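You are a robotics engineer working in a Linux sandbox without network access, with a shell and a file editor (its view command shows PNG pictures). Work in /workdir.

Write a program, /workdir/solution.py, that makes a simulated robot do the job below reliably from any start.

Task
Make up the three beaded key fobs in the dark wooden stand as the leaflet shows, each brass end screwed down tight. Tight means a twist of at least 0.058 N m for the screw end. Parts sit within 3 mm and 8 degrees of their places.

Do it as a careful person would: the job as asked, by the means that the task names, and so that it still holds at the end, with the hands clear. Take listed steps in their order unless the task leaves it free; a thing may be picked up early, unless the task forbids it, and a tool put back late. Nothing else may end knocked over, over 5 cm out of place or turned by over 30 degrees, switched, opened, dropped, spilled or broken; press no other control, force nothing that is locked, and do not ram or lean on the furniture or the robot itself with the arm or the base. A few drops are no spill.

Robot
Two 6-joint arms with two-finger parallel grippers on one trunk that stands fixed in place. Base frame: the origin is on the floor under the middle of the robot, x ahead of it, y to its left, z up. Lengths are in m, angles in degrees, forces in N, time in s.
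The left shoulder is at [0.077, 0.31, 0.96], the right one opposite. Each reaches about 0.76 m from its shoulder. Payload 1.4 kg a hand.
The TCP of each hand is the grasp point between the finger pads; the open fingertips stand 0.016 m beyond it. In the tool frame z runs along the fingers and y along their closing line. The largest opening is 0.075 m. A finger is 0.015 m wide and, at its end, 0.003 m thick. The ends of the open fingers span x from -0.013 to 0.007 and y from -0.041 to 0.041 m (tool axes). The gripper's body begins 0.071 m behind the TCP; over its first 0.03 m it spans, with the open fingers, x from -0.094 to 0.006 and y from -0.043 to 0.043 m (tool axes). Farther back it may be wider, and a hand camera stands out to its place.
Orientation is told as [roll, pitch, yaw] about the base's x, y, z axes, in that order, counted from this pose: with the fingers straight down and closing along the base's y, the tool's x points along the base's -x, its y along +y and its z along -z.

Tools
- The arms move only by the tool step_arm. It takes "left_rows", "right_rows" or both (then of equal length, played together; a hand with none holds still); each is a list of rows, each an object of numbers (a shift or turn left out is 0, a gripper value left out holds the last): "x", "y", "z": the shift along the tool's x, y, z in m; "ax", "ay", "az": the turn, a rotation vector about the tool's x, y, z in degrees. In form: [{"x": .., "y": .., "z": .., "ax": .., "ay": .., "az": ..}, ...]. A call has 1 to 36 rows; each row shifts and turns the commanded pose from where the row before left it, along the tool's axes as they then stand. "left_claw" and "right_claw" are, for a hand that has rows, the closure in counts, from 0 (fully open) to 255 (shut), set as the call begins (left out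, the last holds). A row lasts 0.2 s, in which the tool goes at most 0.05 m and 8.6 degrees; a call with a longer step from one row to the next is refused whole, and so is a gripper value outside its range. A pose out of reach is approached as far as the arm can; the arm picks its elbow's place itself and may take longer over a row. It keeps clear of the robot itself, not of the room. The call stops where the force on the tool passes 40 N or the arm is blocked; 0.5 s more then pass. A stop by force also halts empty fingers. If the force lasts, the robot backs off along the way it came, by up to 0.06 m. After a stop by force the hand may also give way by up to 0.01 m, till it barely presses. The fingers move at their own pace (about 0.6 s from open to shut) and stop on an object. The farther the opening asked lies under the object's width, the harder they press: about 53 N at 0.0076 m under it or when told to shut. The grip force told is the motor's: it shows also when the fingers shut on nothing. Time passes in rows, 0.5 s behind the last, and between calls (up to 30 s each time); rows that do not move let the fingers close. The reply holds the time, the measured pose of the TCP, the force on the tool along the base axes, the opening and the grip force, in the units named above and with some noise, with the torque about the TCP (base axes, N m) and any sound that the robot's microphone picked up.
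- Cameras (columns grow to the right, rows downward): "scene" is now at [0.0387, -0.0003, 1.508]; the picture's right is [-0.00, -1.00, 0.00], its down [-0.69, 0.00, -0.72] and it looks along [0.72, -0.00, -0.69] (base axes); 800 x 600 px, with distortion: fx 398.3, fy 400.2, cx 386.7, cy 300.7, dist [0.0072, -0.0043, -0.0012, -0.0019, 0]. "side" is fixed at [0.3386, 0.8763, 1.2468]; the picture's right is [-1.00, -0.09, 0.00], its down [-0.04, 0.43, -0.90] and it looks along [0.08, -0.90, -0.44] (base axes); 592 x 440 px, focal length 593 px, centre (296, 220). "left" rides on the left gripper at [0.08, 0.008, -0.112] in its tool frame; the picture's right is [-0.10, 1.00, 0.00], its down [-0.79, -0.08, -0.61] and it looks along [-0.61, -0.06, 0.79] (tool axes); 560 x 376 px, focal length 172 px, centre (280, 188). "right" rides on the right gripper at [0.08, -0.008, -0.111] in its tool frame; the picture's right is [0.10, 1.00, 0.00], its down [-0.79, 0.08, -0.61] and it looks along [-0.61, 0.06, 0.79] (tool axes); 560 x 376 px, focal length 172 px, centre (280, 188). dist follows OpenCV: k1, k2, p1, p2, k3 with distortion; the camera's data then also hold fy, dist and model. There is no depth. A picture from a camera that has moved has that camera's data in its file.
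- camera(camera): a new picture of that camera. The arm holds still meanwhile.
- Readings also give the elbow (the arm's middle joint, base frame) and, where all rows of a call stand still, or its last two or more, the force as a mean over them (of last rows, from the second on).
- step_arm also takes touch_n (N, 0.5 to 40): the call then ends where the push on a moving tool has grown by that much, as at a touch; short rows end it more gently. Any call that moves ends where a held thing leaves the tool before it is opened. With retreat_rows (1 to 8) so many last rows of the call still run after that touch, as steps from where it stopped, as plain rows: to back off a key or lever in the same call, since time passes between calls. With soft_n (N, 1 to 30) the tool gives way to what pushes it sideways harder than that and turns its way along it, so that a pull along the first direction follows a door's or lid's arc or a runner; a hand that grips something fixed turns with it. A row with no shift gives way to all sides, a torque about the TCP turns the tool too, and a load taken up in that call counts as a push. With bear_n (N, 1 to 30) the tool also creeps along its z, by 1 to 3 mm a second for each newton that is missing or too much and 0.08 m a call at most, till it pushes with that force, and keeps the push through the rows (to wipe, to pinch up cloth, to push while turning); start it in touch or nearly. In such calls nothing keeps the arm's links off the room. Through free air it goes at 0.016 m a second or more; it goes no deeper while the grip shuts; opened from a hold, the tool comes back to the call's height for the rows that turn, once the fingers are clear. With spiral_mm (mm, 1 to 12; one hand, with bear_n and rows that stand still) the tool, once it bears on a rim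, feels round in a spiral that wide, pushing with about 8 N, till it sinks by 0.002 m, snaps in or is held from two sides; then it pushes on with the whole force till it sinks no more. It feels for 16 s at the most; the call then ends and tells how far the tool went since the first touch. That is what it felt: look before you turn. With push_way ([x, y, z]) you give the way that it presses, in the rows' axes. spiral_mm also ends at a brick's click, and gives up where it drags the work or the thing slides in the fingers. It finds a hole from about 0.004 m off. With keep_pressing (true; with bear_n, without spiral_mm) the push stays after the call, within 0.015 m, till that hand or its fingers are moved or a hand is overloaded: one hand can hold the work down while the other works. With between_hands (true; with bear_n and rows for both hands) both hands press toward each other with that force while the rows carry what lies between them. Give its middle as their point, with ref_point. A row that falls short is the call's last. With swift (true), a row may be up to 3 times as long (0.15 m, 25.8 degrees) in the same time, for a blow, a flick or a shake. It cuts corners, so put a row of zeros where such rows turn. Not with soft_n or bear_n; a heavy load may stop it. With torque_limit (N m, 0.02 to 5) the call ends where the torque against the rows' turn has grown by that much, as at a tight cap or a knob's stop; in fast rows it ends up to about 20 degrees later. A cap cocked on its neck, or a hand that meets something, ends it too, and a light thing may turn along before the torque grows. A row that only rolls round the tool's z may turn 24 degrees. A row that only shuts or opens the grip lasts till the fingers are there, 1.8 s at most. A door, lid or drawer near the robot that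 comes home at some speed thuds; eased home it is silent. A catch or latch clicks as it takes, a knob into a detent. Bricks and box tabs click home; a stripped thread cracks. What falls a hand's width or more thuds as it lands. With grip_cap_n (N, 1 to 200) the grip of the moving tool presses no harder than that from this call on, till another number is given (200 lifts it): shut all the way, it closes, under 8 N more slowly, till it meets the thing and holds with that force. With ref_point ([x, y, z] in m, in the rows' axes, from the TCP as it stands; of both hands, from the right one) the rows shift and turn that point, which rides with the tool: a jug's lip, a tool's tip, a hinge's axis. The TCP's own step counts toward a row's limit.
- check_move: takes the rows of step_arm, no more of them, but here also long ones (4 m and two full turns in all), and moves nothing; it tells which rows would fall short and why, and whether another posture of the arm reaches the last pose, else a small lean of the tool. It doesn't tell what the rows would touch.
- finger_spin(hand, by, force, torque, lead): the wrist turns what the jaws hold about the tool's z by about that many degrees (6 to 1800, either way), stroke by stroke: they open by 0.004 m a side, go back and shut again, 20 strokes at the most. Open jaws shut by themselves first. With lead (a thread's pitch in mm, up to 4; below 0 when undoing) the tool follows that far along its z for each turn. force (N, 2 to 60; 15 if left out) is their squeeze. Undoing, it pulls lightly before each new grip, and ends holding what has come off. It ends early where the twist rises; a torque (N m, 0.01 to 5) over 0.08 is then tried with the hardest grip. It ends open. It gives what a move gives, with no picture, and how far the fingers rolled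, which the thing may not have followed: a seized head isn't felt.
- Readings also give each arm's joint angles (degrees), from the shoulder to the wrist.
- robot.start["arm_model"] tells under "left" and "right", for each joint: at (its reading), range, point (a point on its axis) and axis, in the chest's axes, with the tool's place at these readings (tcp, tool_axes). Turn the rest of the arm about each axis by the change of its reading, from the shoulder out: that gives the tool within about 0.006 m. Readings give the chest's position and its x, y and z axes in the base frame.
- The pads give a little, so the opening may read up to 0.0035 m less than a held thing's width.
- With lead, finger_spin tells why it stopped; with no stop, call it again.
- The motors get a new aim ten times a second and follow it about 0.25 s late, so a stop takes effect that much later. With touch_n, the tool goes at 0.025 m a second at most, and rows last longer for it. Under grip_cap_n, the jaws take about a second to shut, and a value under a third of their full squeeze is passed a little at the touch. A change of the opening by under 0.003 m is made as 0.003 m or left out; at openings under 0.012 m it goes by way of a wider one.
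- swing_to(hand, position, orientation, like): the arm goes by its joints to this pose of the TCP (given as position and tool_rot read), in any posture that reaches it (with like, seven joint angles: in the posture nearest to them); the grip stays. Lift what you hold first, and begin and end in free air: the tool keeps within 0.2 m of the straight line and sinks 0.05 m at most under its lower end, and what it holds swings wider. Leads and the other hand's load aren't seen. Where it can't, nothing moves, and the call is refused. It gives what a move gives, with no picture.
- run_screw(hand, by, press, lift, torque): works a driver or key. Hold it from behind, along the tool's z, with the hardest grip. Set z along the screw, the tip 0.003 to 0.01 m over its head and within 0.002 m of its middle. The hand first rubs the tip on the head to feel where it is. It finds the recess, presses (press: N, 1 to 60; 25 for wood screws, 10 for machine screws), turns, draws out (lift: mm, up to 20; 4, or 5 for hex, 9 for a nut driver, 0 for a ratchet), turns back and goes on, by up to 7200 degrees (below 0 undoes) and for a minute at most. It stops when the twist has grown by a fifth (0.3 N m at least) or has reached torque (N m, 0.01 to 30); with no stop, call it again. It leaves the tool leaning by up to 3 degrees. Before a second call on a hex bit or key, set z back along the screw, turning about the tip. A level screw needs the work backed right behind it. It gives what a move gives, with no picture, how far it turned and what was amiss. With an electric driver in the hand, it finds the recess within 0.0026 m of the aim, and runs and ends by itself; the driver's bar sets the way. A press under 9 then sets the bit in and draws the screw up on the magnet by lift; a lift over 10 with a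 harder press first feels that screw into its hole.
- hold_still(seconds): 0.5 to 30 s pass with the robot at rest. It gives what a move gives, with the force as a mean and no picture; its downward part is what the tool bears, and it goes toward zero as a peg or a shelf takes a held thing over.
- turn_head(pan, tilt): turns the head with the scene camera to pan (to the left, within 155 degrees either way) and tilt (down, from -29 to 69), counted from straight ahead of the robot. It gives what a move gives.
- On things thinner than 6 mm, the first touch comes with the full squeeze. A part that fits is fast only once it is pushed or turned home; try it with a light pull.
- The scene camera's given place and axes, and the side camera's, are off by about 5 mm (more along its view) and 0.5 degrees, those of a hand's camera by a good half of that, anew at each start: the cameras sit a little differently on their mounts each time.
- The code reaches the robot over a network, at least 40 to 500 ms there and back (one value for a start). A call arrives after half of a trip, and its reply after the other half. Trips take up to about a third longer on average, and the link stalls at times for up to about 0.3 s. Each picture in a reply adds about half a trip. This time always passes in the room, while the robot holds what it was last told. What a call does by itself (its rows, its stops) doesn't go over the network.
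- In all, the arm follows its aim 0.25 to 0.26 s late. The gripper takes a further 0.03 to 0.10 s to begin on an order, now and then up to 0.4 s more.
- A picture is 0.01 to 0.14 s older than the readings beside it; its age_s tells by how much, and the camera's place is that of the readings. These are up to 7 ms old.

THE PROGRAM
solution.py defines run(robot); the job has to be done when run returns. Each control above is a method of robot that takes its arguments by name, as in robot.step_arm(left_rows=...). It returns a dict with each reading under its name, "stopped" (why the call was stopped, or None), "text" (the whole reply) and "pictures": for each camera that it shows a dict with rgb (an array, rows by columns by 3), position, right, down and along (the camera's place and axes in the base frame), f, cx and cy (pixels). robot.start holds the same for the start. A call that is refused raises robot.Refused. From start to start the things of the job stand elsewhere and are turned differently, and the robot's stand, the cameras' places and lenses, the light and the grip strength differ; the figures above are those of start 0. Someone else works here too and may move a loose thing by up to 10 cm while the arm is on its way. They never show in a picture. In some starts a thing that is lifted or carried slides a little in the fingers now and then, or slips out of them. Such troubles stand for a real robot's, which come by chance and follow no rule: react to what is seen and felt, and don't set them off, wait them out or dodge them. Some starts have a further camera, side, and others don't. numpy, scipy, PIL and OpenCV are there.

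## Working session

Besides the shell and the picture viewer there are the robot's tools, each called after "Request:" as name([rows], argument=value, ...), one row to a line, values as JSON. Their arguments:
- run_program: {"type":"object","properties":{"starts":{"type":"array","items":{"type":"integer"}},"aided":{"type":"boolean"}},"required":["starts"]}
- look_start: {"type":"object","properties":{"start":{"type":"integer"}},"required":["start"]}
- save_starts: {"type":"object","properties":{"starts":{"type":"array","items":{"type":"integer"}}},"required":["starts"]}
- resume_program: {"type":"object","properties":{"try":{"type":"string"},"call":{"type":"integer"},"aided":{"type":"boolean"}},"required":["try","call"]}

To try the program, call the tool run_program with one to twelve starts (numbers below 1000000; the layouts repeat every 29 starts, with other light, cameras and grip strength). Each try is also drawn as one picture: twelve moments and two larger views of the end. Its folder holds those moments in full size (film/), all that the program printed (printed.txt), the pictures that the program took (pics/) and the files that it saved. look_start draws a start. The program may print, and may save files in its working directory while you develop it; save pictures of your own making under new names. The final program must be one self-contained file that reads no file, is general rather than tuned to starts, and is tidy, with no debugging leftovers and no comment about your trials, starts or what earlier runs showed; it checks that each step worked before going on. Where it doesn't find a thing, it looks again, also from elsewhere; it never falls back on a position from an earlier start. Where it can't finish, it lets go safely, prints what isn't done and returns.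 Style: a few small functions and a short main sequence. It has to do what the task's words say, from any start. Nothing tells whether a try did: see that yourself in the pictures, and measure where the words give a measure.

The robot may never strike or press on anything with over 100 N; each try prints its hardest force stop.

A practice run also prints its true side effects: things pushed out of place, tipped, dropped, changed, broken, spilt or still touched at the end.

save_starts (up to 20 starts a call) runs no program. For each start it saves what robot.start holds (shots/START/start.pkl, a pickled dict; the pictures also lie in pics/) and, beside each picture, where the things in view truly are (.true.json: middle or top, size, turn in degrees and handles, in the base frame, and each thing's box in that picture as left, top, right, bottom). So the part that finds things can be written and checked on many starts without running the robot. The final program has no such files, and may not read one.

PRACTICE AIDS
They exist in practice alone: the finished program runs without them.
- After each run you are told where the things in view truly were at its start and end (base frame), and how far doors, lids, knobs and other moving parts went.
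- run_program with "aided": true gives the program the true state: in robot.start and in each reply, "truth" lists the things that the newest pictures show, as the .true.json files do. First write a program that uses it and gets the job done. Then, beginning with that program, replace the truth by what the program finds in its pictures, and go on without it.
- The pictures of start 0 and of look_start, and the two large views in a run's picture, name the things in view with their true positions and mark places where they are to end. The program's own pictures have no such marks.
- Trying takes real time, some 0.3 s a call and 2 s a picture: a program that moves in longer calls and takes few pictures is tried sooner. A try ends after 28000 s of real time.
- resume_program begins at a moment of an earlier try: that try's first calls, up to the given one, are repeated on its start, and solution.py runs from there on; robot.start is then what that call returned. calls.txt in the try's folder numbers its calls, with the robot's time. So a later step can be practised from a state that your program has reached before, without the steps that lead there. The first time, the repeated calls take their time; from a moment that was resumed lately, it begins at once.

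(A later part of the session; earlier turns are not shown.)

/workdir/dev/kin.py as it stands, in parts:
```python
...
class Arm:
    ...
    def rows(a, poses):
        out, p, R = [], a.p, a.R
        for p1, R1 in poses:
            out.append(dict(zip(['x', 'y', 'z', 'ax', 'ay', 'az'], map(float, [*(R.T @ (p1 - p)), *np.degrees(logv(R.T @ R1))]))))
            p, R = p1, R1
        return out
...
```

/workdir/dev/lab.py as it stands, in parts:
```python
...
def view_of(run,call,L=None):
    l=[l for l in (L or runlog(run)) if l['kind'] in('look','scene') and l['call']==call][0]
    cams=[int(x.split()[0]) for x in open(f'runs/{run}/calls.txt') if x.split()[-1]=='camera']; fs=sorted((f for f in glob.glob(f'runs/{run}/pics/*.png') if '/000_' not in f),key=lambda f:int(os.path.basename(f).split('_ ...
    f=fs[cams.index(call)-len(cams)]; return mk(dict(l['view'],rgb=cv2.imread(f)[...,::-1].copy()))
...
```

```bash
cd /workdir && sed -n 860,1289p solution.py
```

```text
    """The width, the tilt and the two headings of the widest easy turn about a point."""
    columns, best = bench.columns(point), (0, 0, 0, 0)
    for tilt in tilts:
        easy = [heading for heading in range(-66, 67, 3) if abs(heading - arm.bearing(point)) < 48
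                and stretch_cost(arm, point, aim(heading, tilt)) <= stretch
                and pose_cost(arm, point, heading, tilt, columns, point[2] + 0.03) < 11]
        run = max(np.split(easy, np.nonzero(np.diff(easy) > 3)[0] + 1), key=len)
        if len(run) and run[-1] - run[0] > best[0]:
            best = run[-1] - run[0], tilt, run[-1], run[0]
    return best


# ---------------------------------------------------------------- taking and setting down

def side_step(bench, plan):
    """A shift to the easier side of a part, for a second line of sight to it."""
    def cost(shift):
        place = plan.source + shift
        return stretch_cost(plan.arm, place + 0.1 * EZ, plan.first) + 10 * max(place[0] - bench.stand[0], 0) + abs(place[1])

    return min((way * 0.06 * plan.first[:, 1] for way in (1, -1)), key=cost)


def sight(bench, plan, shape):
    """Comes in over a part; returns its foot as the hand's camera finds it, and the pictures."""
    arm, foot, views = plan.arm, plan.source, []
    bench.tried.append(plan)
    aside = side_step(bench, plan) if shape is BAR else np.zeros(3)
    arm.travel(GRIP_POINT, foot + aside, plan.first, claw=OPEN)
    for offset, reach in ((aside + 0.08 * EZ, 0.015), (0.055 * EZ if shape is BAR else 0.04 * EZ, 0.006)):
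        arm.bring(GRIP_POINT, foot + offset + plan.hold * EZ, plan.first, step=0.015)
        views.append(arm.look())
        before = foot
        if shape is BARREL or shape is DISC:
            foot, reach = spot_bead(views[-1], shape, foot, reach), 0.003
        foot = locate(views, shape.pieces, foot, reach)[0]
        check(shows(views[-1], shape.pieces, foot) > 0.38, f'no {shape.name} is where it was seen')
    check(np.linalg.norm(foot - before) < 0.005, f'two looks at the {shape.name} do not agree')
    return foot, views


def grasp(plan, shape, foot):
    """Closes the fingers on a standing part and notes where its foot is in the hand."""
    arm, goal = plan.arm, foot + plan.hold * EZ
    check(arm.lower(GRIP_POINT, goal, plan.first), 'the fingers met something')
    arm.grip(60 if shape is BAR else 20)
    check(abs(arm.gap - shape.gap) < 0.002, f'the fingers did not close on the {shape.name}')
    arm.look()
    check(np.linalg.norm(arm.place_of(GRIP_POINT) - goal) < 0.0052, 'the hand was pushed aside as it closed')
    arm.held, arm.errand = arm.rot.T @ (foot - arm.p) * [1, 0, 1], (shape, foot, plan.first)


def still_holds(arm):
    return arm.gap > arm.errand[0].gap / 2 and not arm.stopped_by('left the tool')


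def check_held(arm):
    check(still_holds(arm), f'the {arm.errand[0].name} slipped out of the fingers')


def follow_held(arm):
    """Looks at the held part and follows it if it has slid; returns the picture."""
    shape, view, foot = arm.errand[0], arm.look(), arm.place_of(arm.held)
    seen, score = locate([view], BAR_HEAD if shape is BAR else shape.pieces, foot, 0.006, (arm.rot[:, 1], EZ))
    aside, rise = (seen - foot) @ arm.rot[:, 1], (seen - foot)[2]
    check_held(arm)
    if score > 0.55:
        arm.held = arm.held + 0.6 * aside * EY + arm.rot[2] * rise * (shape is not BAR and abs(rise) > 0.0014)
    return view


def come_over(arm, goal, rot):
    """Carries the held part to just over a goal, and returns two pictures taken on the way down."""
    arm.travel(arm.held, goal, rot)
    views = []
    for rise in (0.028, 0.012):
        arm.bring(arm.held, goal + rise * EZ, rot, step=0.012)
        views.append(follow_held(arm))
    return views


def put_down(arm, spot, rot):
    """Stands the held part on a level place, or a bar in a socket."""
    if arm.errand[0] is BAR:
        come_over(arm, np.r_[spot[:2], HOLDER_TOP], rot)
        push_into_slot(arm, np.r_[spot[:2], HOLDER_TOP], rot)
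    else:
        come_over(arm, spot + 0.012 * EZ, rot)
        arm.lower(arm.held, spot, rot, push=0.007)
    arm.ease()
    arm.let_go()


def drag(arm, centre, way, stops):
    """Slides the bearing part along a line through a centre, twisting it to and fro, till it sinks."""
    level, rot, twists = arm.p[2], arm.rot, itertools.cycle(np.radians([3, 6, 3, -3, -6, -3]))
    for stop in stops:
        push = np.sign(stop) * way
        while (arm.place_of(arm.held) - centre) @ push < abs(stop) and arm.strain @ push < 0.022:
            here = arm.place_of(arm.held)
            astray = (centre - here) * (EX + EY - way)
            steer = 0.4 * astray * (arm.strain * np.sign(astray) < 0.006) - 0.0002 * EZ * (arm.strain[2] > -BEARING_LAG)
            arm.bring(arm.held, here + 0.0014 * push + steer, turn(EZ * next(twists)) @ rot)
            if arm.p[2] < level - 0.0018:
                arm.move(arm.p - arm.strain * [0.8, 0.8, 0])
                return True
    return False


def look_back(arm, foot):
    """Draws the open hand up from a part and gives pictures of it, one by one, from several places."""
    heading, tilt = heading_of(arm.rot), tilt_of(arm.rot)
    for rise, swing in ((0.05, 0), (0.08, 0), (0.08, 20), (0.08, -20)):
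        goal = np.r_[foot[:2], max(foot[2] + rise, arm.place_of(GRIP_POINT)[2] + 0.025 * (not swing))]
        rot = aim(heading + swing, tilt)
        if swing:
            arm.rise()
            goal[2] = max(goal[2], TRAVEL_Z)
        if stretch_cost(arm, goal, rot) < np.inf:
            arm.bring(GRIP_POINT, goal, rot, step=0.012)
        yield arm.look()


def stands(view, shape, foot, low, high):
    """Whether a part shows in its place, no lower and no higher than that."""
    across = view.tool[1][:, 1]
    seen, score = locate([view], shape.pieces, foot, 0.006, (across, EZ))
    return score > 0.5 and abs((seen - foot) @ across) < 0.003 and low < (seen - foot)[2] < high


# ---------------------------------------------------------------- bars

def push_into_slot(arm, slot, rot):
    """Lowers the held bar well into a slot, dragging it across or along where it catches."""
    goal = slot - (TAB - 0.002) * EZ
    arm.lower(arm.held, goal - 0.0006 * EX, rot, run_up=TAB + 0.006, step=0.002, push=0.007)
    for _ in range(4):
        depth = slot[2] - arm.place_of(arm.held)[2]
        check_held(arm)
        if depth > 0.009:
            return True
        way, reach = (EX, 0.005) if depth < 0.0025 else (EY, 0.004)
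        if not drag(arm, slot, way, reach * np.array([0.7, -0.7, 1, -1])):
            return False
        arm.strain[2] = max(arm.strain[2], -0.003)
        arm.creep(arm.held, goal, aim(heading_of(arm.rot), tilt_of(rot)), step=0.002, push=0.008)
    return False


def draw_bar(bench, plan):
    """Takes a bar out of the holder, and sets the grip right by the socket that it leaves."""
    arm, foot = plan.arm, sight(bench, plan, BAR)[0]
    grasp(plan, BAR, foot)
    p, rot = arm.p, arm.rot
    arm.move(arm.p + 0.036 * EZ, step=0.008)
    view = arm.look()
    socket, score = locate([view], slot_outline(bench.holder[1]), np.r_[foot[:2], HOLDER_TOP], 0.005)
    if score > 0.75:
        foot = np.r_[socket[:2], foot[2]]
        arm.held, arm.errand = rot.T @ (foot - p) * [1, 0, 1], (BAR, foot, plan.first)


def plan_any(bench, shape, feet, target, holds, yaw=None):
    """The easiest plan for one of several like parts."""
    check(feet, f'no {shape.name} is to be seen')
    plan = min((plan_carry(bench, arm, foot, target, hold, yaw) for arm in bench.arms for foot in feet for hold in holds),
               key=lambda plan: plan.cost + 60 * plan.hold + 20 * len(bench.tries_at(plan.source)))
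    check(plan.cost < np.inf, f'no arm can bring the {shape.name} to its place')
    return plan


def set_bar(bench, fob):
    """Moves a bar from the holder into a slot of the stand."""
    bench.survey()
    feet = [bench.on_holder(socket, TRAY_Z) for socket in bench.sockets]
    plan = plan_any(bench, BAR, feet, bench.slots[fob] - TAB * EZ, (0.05, 0.072), bench.holder[1])
    arm = plan.arm
    draw_bar(bench, plan)
    for _ in range(5):
        views = come_over(arm, bench.slots[fob], plan.second)
        slot, score = locate(views, slot_outline(0), bench.slots[fob], 0.005)
        check(score > 0.7, 'the slot does not show')
        bench.slots[fob] = slot
        if push_into_slot(arm, slot, plan.second):
            break
    else:
        raise Trouble('the bar does not go into its slot')
    arm.ease()
    arm.let_go()
    bench.sockets = [socket for socket, foot in zip(bench.sockets, feet) if foot is not plan.source]
    bench.stacks[fob] = [BAR]
    foot = slot - TAB * EZ
    if not any(stands(view, BAR, foot, -0.002, 0.0045) for view in look_back(arm, foot)):
        raise Unfinished(f'bar {fob + 1} does not stand right in its slot')


# ---------------------------------------------------------------- beads

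def plan_bead(bench, colour, shape, seat, left_at):
    """A plan for the likeliest such bead, and the spot to leave it on if the other arm has to go on with it."""
    def doubt(bead):
        handed_over = left_at is not None and np.linalg.norm(bead.foot - left_at) < 0.015
        faint, unlike = max((1.7 if colour == 'white' else 2.6) - bead.strength, 0), colour_name(bead.colour) != colour
        return 0.7 * len(bench.tries_at(bead.foot)) + 0.25 * faint + 1.5 * unlike - 2.2 * handed_over

    found = [bead for bead in bench.beads if colour_miss(bead.colour, colour) < 5]
    found = [bead for bead in found if doubt(bead) == min(map(doubt, found))]
    check(found, f'no {colour} {shape.name} bead is to be seen')
    if colour in ('white', 'yellow'):
        found = [(max if shape is DISC else min)(found, key=lambda bead: bead.colour[2] - bead.ground[2])]
    plan = cheapest(plan_carry(bench, arm, bead.foot, seat, shape.hold) for arm in bench.arms for bead in found)
    if plan and plan.cost < 14:
        return plan, None
    cost, relay, spot = plan_relay(bench, found[0].foot, seat, shape.hold)
    if plan and plan.cost < cost + 6:
        return plan, None
    check(cost < np.inf, f'no arm can bring the {colour} bead to its bar')
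    return relay, spot


def take_bead(bench, plan, colour, shape):
    """Picks up a bead, with the fingers only just wide enough, once it has shown the right colour and shape."""
    foot, views = sight(bench, plan, shape)
    seen, other = part_colour(views[0], shape, foot, bench.stand), DISC if shape is BARREL else BARREL
    ratio = locate(views, other.pieces, foot, 0.008)[1] / locate(views, shape.pieces, foot, 0.001)[1]
    check(colour_name(seen) == colour and ratio < 1, f'that is no {colour} {shape.name} bead')
    plan.arm.send([], round(SHUT * (1 - (shape.gap + 0.012) / WIDEST_GAP)), wait=2)
    grasp(plan, shape, foot)


def thread(arm, tip, seat, rot):
    """Lowers the held bead over the tip of a bar and down to its seat."""
    for shift in (-0.0007, -0.0027, 0.0013, -0.0007, -0.0045, 0.0035):
        come_over(arm, tip, rot)
        if arm.lower(arm.held, tip + shift * ahead_of(rot) - 0.008 * EZ, rot, run_up=0.016, push=0.009):
            break
    else:
        raise Trouble('the bead does not go over the tip')
    check_held(arm)
    arm.bring(arm.held, (seat + arm.place_of(arm.held)) / 2, rot, step=0.004)
    arm.bring(arm.held, seat + 0.004 * EZ, rot, step=0.004)


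def add_bead(bench, fob, colour, shape):
    """Finds a bead and threads it onto a bar, by way of the mat where one arm cannot do it."""
    seat, spot = bench.seat(fob, len(bench.stacks[fob])), None
    for _ in range(3):
        bench.survey()
        plan, spot = plan_bead(bench, colour, shape, seat + 0.004 * EZ, spot)
        take_bead(bench, plan, colour, shape)
        if spot is None:
            break
        put_down(plan.arm, spot, plan.second)
    else:
        raise Trouble('the bead does not come within reach')
    arm = plan.arm
    try:
        thread(arm, bench.tip(fob), seat, plan.second)
    except Trouble:
        # A bead that slips out right over its bar may have dropped onto it.
        if still_holds(arm) or np.linalg.norm((arm.place_of(arm.held) - seat)[:2]) > 0.004:
            raise
    arm.let_go()
    check(any(colour_name(part_colour(view, shape, seat, bench.stand)) == colour for view in look_back(arm, seat)),
          'the bead does not show on its bar')
    bench.stacks[fob].append(shape)


# ---------------------------------------------------------------- brass ends

def arc(arm, point, centre, tilt, start, end):
    """Joint readings that turn the hand from one heading to another, with a point of it kept at a centre."""
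    headings = np.linspace(start, end, int(abs(end - start) / 7) + 2)[1:]
    path = [arm.joints_for(centre - aim(heading, tilt) @ point, aim(heading, tilt)) for heading in headings]
    check(all(q is not None for q in path), 'a turn is out of reach')
    return path


def lifts_the_beads(bench, arm, fob, before):
    """Pulls lightly at the held end and sees whether the bar and its beads come along."""
    level = arm.p[2]
    for lift in (0.005, 0.008):
        for _ in range(10):
            if arm.p[2] < level + lift:
                arm.move(arm.p + 0.003 * EZ)
        view = arm.look()
        if stack_rise(before, view, bench.slots[fob]) > 0.0027:
            return True
    return False


def start_thread(bench, arm, fob, tilt):
    """Sets the held end on the tip and turns it till it has caught the thread."""
    tip = bench.tip(fob)
    width, _, first, last = plan_strokes(bench, arm, tip + END.hold * EZ, [tilt], stretch=2)
    check(width > 20, 'the brass end cannot be turned')
    first, last = (first + last) / 2 + np.array([0.5, -0.5]) * min(width, 80)
    come_over(arm, tip, aim(last, tilt))
    for shift in (-0.0007, -0.0025, 0.0012, -0.0007, -0.004, 0.003):
        rot = aim(first, tilt)
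        before = come_over(arm, tip, rot)[-1]
        arm.lower(arm.held, tip + shift * ahead_of(rot) - 0.008 * EZ, rot, run_up=0.016, push=0.009)
        foot = arm.place_of(arm.held)
        arm.send(arc(arm, arm.held, np.r_[tip[:2], foot[2]], tilt, first, last))
        check_held(arm)
        if lifts_the_beads(bench, arm, fob, before):
            arm.strain = np.zeros(3)
            arm.creep(arm.held, np.r_[tip[:2], foot[2]], aim(last, tilt), push=0.012)
            return
    raise Trouble('the brass end does not catch the thread')


def add_end(bench, fob):
    """Takes a brass end from the holder and starts it on a bar."""
    bench.survey()
    strays = [bead.foot for bead in bench.beads if colour_name(bead.colour) in ('yellow', 'brown')]
    plan = plan_any(bench, END, bench.ends or strays, bench.tip(fob), [END.hold])
    grasp(plan, END, sight(bench, plan, END)[0])
    start_thread(bench, plan.arm, fob, tilt_of(plan.second))
    plan.arm.let_go()


def stroke(arm, centre, tilt, start, end, **options):
    """Takes the end afresh and turns it clockwise; returns by how many degrees."""
    arm.send(arc(arm, PAD, centre, tilt, heading_of(arm.rot), start), AJAR, wait=2)
    for _ in range(5):
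        if np.abs(arm.place_of(PAD) - centre).max() > 0.0013:
            arm.bring(PAD, centre, aim(start, tilt))
    here = arm.place_of(PAD)
    arm.send(arc(arm, PAD, np.r_[centre[:2], here[2]], tilt, start, end), SHUT, wait=5, grip_cap_n=30, **options)
    return start - heading_of(arm.rot)


def screw_down(bench, arm, fob, tilt, start, end):
    """Turns an end till the twist has stopped two strokes in a row, then on till the fingers slip on it."""
    stops, misses, middle = 0, [], (start + end) / 2
    while stops < 3:
        centre = bench.tip(fob) + (0.0025 * max(1 - bench.screwed[fob] / 2000, 0) + 0.0012 * sum(misses)) * EZ
        if stops < 2:
            turned = stroke(arm, centre, tilt, start, end, torque_limit=0.08)
        else:
            turned = stroke(arm, centre, tilt, middle + 15, middle - 15)
        if abs(arm.gap - END.gap) > 0.002:
            misses.append(np.sign(arm.gap - END.gap))
            check(len(misses) < 5, 'the fingers keep missing the brass end')
            continue
        bench.screwed[fob] += max(turned, 40)
        seated = arm.stopped_by('torque') and bench.screwed[fob] > 1500
        stops = stops + 1 if seated or stops == 2 else 0
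        if bench.screwed[fob] > 4500:
            raise Unfinished(f'brass end {fob + 1} turns without getting tight')


def tighten(bench, fob):
    """Screws down an end that has caught its thread, with the arm that can turn it best."""
    tip = bench.tip(fob)
    (width, tilt, start, end), arm = max(((plan_strokes(bench, arm, tip - 0.003 * EZ, range(34, 59, 4), stretch=0), arm)
                                          for arm in bench.arms), key=lambda item: item[0][0])
    check(width > 20, 'no arm can turn the brass end')
    for other in bench.arms:
        if other is not arm:
            other.park()
    arm.travel(GRIP_POINT, tip, aim((start + end) / 2, tilt), claw=AJAR)
    seen = []
    for heading in (end, start):
        arm.send(arc(arm, PAD, tip + 0.026 * EZ, tilt, heading_of(arm.rot), heading))
        seen.append(stands(arm.look(), END, tip - 0.0045 * EZ, -0.005, 0.006))
    check(any(seen), 'the brass end does not show on its bar')
    arm.bring(PAD, tip + 0.002 * EZ, aim(start, tilt), step=0.005)
    screw_down(bench, arm, fob, tilt, start, end)
    arm.let_go()
    foot = tip - 0.0068 * EZ
    check(any(stands(view, END, foot, -0.003, 0.002) for view in look_back(arm, foot)), 'the brass end is not down')


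# ---------------------------------------------------------------- the job

FOBS = ([('black', DISC), ('orange', BARREL), ('white', DISC), ('orange', BARREL), ('black', DISC)],
        [('blue', BARREL), ('white', BARREL), ('red', BARREL), ('blue', BARREL)],
        [('green', BARREL), ('yellow', BARREL), ('brown', BARREL), ('green', BARREL)])


def free_hand(arm):
    """Puts a part that is still held back where it came from, opens the fingers and parks."""
    try:
        if arm.held is not None and still_holds(arm):
            put_down(arm, *arm.errand[1:])
    except Trouble:
        pass
    arm.let_go()
    try:
        arm.park()
    except Trouble as trouble:
        print(f'The {arm.name} arm is not parked: {trouble}')


def attempt(bench, what, step, *arguments):
    """Does a step, starting it over when it goes wrong."""
    bench.tried = []
    for failures in range(9):
        bench.failures = failures
        try:
            return step(bench, *arguments)
        except (Trouble, ValueError) as trouble:
            print(f'{what}: {trouble}')
            for arm in bench.arms:
                free_hand(arm)
    raise Unfinished(f'{what} keeps going wrong')


def leaflet():
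    """The steps in their order, each with its name, its function and that one's arguments."""
    steps = [(f'bar {fob + 1}', set_bar, fob) for fob in range(3)]
    steps += [(f'bead {level + 1} of fob {fob + 1}', add_bead, fob, *beads[level])
              for level in range(5) for fob, beads in enumerate(FOBS) if level < len(beads)]
    for fob in range(3):
        steps += [(f'brass end {fob + 1}', add_end, fob), (f'tightening brass end {fob + 1}', tighten, fob)]
    return steps


def run(robot):
    bench, steps = Bench(robot), [('finding the stand', Bench.settle_in)] + leaflet()
    try:
        while steps:
            attempt(bench, *steps[0])
            steps.pop(0)
    except Unfinished as reason:
        print(f'Giving up, as {reason}. Not done:', ', '.join(step[0] for step in steps))
    for arm in bench.arms:
        free_hand(arm)
```

```bash
cd /workdir && for s in 117 119 122 123 125 127; do echo "== $s"; cat runs/039_start$s/printed.txt; ls runs/039_start$s; ls runs/039_start$s/pics | grep -c scene.png; done; ls dev; ls runs/039_start119/pics | head -30; head -20 runs/039_start119/calls.txt
```

```text
== 117
bead 1 of fob 1: no disc is where it was seen
calls.txt
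film
film.png
pics
printed.txt
solution.py
25
== 119
bead 1 of fob 1: no disc is where it was seen
calls.txt
film
film.png
pics
printed.txt
solution.py
22
== 122
bead 1 of fob 1: no disc is where it was seen
calls.txt
film
film.png
pics
printed.txt
solution.py
23
== 123
bead 3 of fob 1: no disc is where it was seen
calls.txt
film
film.png
pics
printed.txt
solution.py
22
== 125
bead 2 of fob 2: no barrel is where it was seen
calls.txt
film
film.png
pics
printed.txt
solution.py
23
== 127
bead 2 of fob 1: no barrel is where it was seen
calls.txt
film
film.png
pics
printed.txt
solution.py
27
base0.py
build.py
cal2.py
cal3.py
cal4.py
cal5.py
cal6.py
cal7.py
core.py
dbg.py
debug.py
e1.py
e10.py
e11.py
e2.py
e3.py
e4.py
e5.py
e6.py
e7.py
e8.py
e9.py
final_v1.py
final_v2.py
fitkin.py
geo.py
grid.py
grid2.py
kin.py
lab.py
mk_fine.py
mk_undo.py
rect.py
replay.py
see0.py
show.py
sil.py
src_v1
src_v2
t1.py
x_bars.py
x_bars2.py
x_drop.py
x_pairs.py
x_slip.py
000_left.json
000_left.png
000_right.json
000_right.png
000_scene.json
000_scene.png
000_side.json
000_side.png
005_scene.json
005_scene.png
007_right.json
007_right.png
008_right.json
008_right.png
011_right.json
011_right.png
012_right.json
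012_right.png
014_right.json
014_right.png
015_right.json
015_right.png
018_right.json
018_right.png
019_right.json
019_right.png
021_right.json
021_right.png
022_right.json
022_right.png
1 2.1 s step_arm
2 3.7 s step_arm
3 5.1 s turn_head
4 5.4 s camera
5 8.5 s step_arm
6 8.8 s camera
7 9.2 s camera
8 11.3 s step_arm
9 11.6 s camera
10 12.1 s camera
11 14.5 s step_arm
12 14.8 s camera
13 15.3 s camera
14 17.6 s step_arm
15 17.9 s camera
16 18.3 s camera
17 21.2 s step_arm
18 21.5 s camera
19 21.9 s camera
20 24.8 s step_arm
```

```bash
cd /workdir && cat > /tmp/retry.py <<'EOF'
import sys,glob,os,numpy as np,cv2
run=sys.argv[1]; rows=[]
for s in sys.argv[2:]:
    d='runs/%s_start%s'%(run,s)
    fs=sorted(glob.glob(d+'/pics/*.png'),key=lambda f:int(os.path.basename(f).split('_')[0]))
    fs=[f for f in fs if '/000_' not in f]
    idx=[i for i,f in enumerate(fs) if f.endswith('scene.png')]
    gaps=np.diff(idx)
    k=int(np.argmin(gaps))
    print(s,list(gaps),k,os.path.basename(fs[idx[k]]),os.path.basename(fs[idx[k+1]]))
    a,b=(cv2.imread(fs[idx[j]]) for j in (k,k+1))
    diff=cv2.GaussianBlur(np.abs(a.astype(np.float32)-b).mean(2),(0,0),2); diff[330:]=0; diff[:60]=0
    y,x=np.unravel_index(diff.argmax(),diff.shape)
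    x=int(np.clip(x,110,690)); y=int(np.clip(y,70,530))
    im=np.hstack([np.pad(cv2.resize(i[y-60:y+60,x-100:x+100],None,fx=1.9,fy=1.9,interpolation=cv2.INTER_CUBIC),((2,2),(2,2),(0,0))) for i in (a,b)])
    cv2.putText(im,s,(5,20),0,0.7,(0,0,255),2); rows.append(im)
if len(rows)%2: rows.append(rows[0]*0)
cv2.imwrite('v/b.png',np.vstack([np.hstack(rows[i:i+2]) for i in range(0,len(rows),2)]))
EOF
python3 /tmp/retry.py 039 117 119 122 123 125 127
```

```text
117 [np.int64(32), np.int64(18), np.int64(12), np.int64(13), np.int64(11), np.int64(6), np.int64(17), np.int64(9), np.int64(17), np.int64(12), np.int64(13), np.int64(10), np.int64(11), np.int64(10), np.int64(11), np.int64(12), np.int64(19), np.int64(9), np.int64(12), np.int64(11), np.int64(13), np.int64(27), np.int64(26)] 5 332_scene.png 347_scene.png
119 [np.int64(31), np.int64(15), np.int64(15), np.int64(16), np.int64(5), np.int64(13), np.int64(11), np.int64(11), np.int64(13), np.int64(13), np.int64(14), np.int64(12), np.int64(13), np.int64(13), np.int64(13), np.int64(11), np.int64(13), np.int64(13), np.int64(29), np.int64(22)] 4 240_scene.png 254_scene.png
122 [np.int64(32), np.int64(14), np.int64(12), np.int64(10), np.int64(5), np.int64(13), np.int64(10), np.int64(10), np.int64(10), np.int64(13), np.int64(8), np.int64(10), np.int64(13), np.int64(11), np.int64(11), np.int64(9), np.int64(9), np.int64(13), np.int64(13), np.int64(23), np.int64(22)] 4 227_scene.png 241_scene.png
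123 [np.int64(31), np.int64(10), np.int64(10), np.int64(13), np.int64(11), np.int64(10), np.int64(11), np.int64(8), np.int64(10), np.int64(9), np.int64(4), np.int64(9), np.int64(9), np.int64(9), np.int64(11), np.int64(9), np.int64(9), np.int64(14), np.int64(15), np.int64(18)] 10 488_scene.png 500_scene.png
125 [np.int64(32), np.int64(11), np.int64(13), np.int64(11), np.int64(13), np.int64(10), np.int64(13), np.int64(10), np.int64(5), np.int64(16), np.int64(11), np.int64(11), np.int64(10), np.int64(12), np.int64(11), np.int64(14), np.int64(11), np.int64(12), np.int64(13), np.int64(19), np.int64(20)] 8 388_scene.png 401_scene.png
127 [np.int64(35), np.int64(14), np.int64(16), np.int64(20), np.int64(13), np.int64(16), np.int64(18), np.int64(7), np.int64(13), np.int64(14), np.int64(13), np.int64(15), np.int64(11), np.int64(12), np.int64(14), np.int64(11), np.int64(18), np.int64(10), np.int64(13), np.int64(15), np.int64(9), np.int64(13), np.int64(12), np.int64(23), np.int64(22)] 7 458_scene.png 473_scene.png
```

View /workdir/v/b.png

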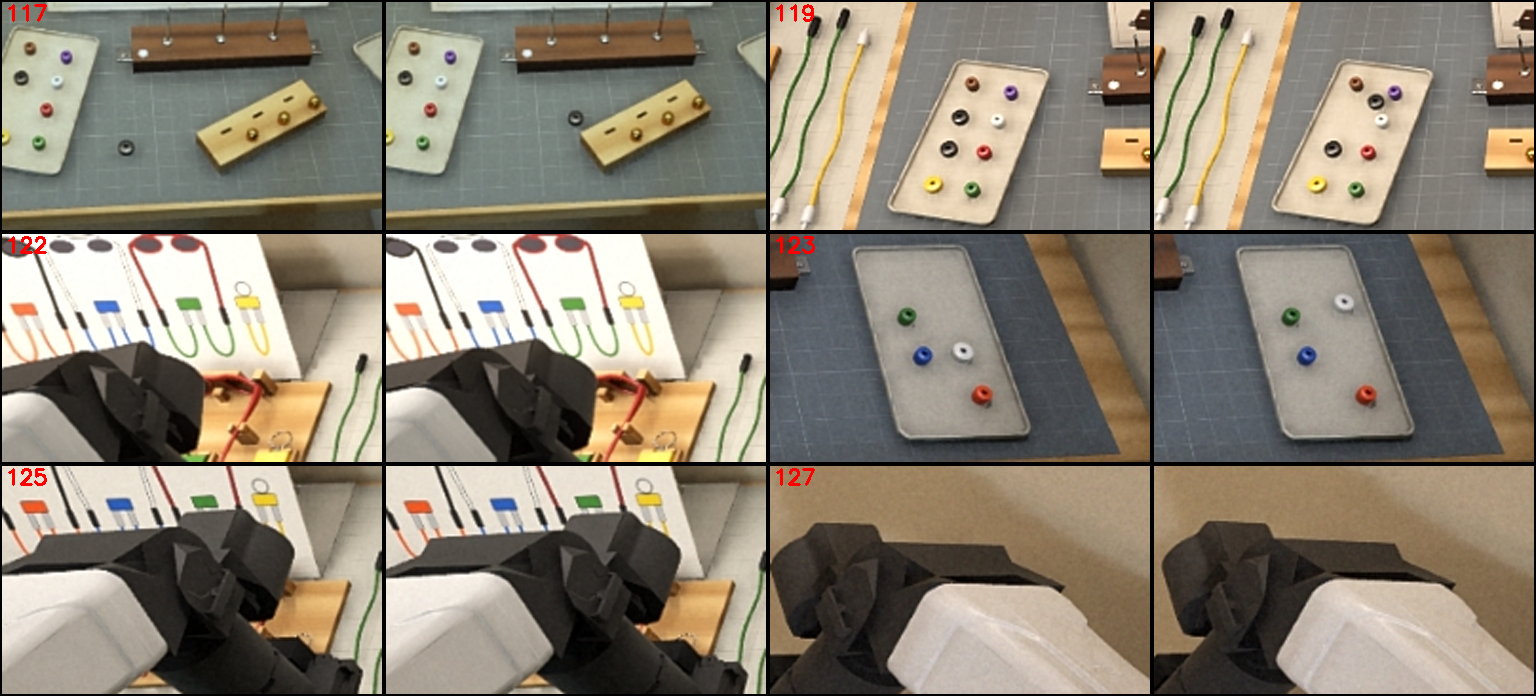

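```bash
cd /workdir && python3 - <<'EOF'
import cv2,numpy as np
rows=[]
for s,a,b in ((122,227,241),(125,388,401),(127,458,473)):
    ims=[cv2.imread('runs/039_start%d/pics/%03d_scene.png'%(s,k))[170:340,200:680] for k in (a,b)]
    im=np.hstack([np.pad(cv2.resize(i,None,fx=1.6,fy=1.6,interpolation=cv2.INTER_CUBIC),((2,2),(2,2),(0,0))) for i in ims])
    cv2.putText(im,str(s),(5,20),0,0.7,(0,0,255),2); rows.append(im)
cv2.imwrite('v/b.png',np.vstack(rows))
EOF
```

```text
(no output)
```

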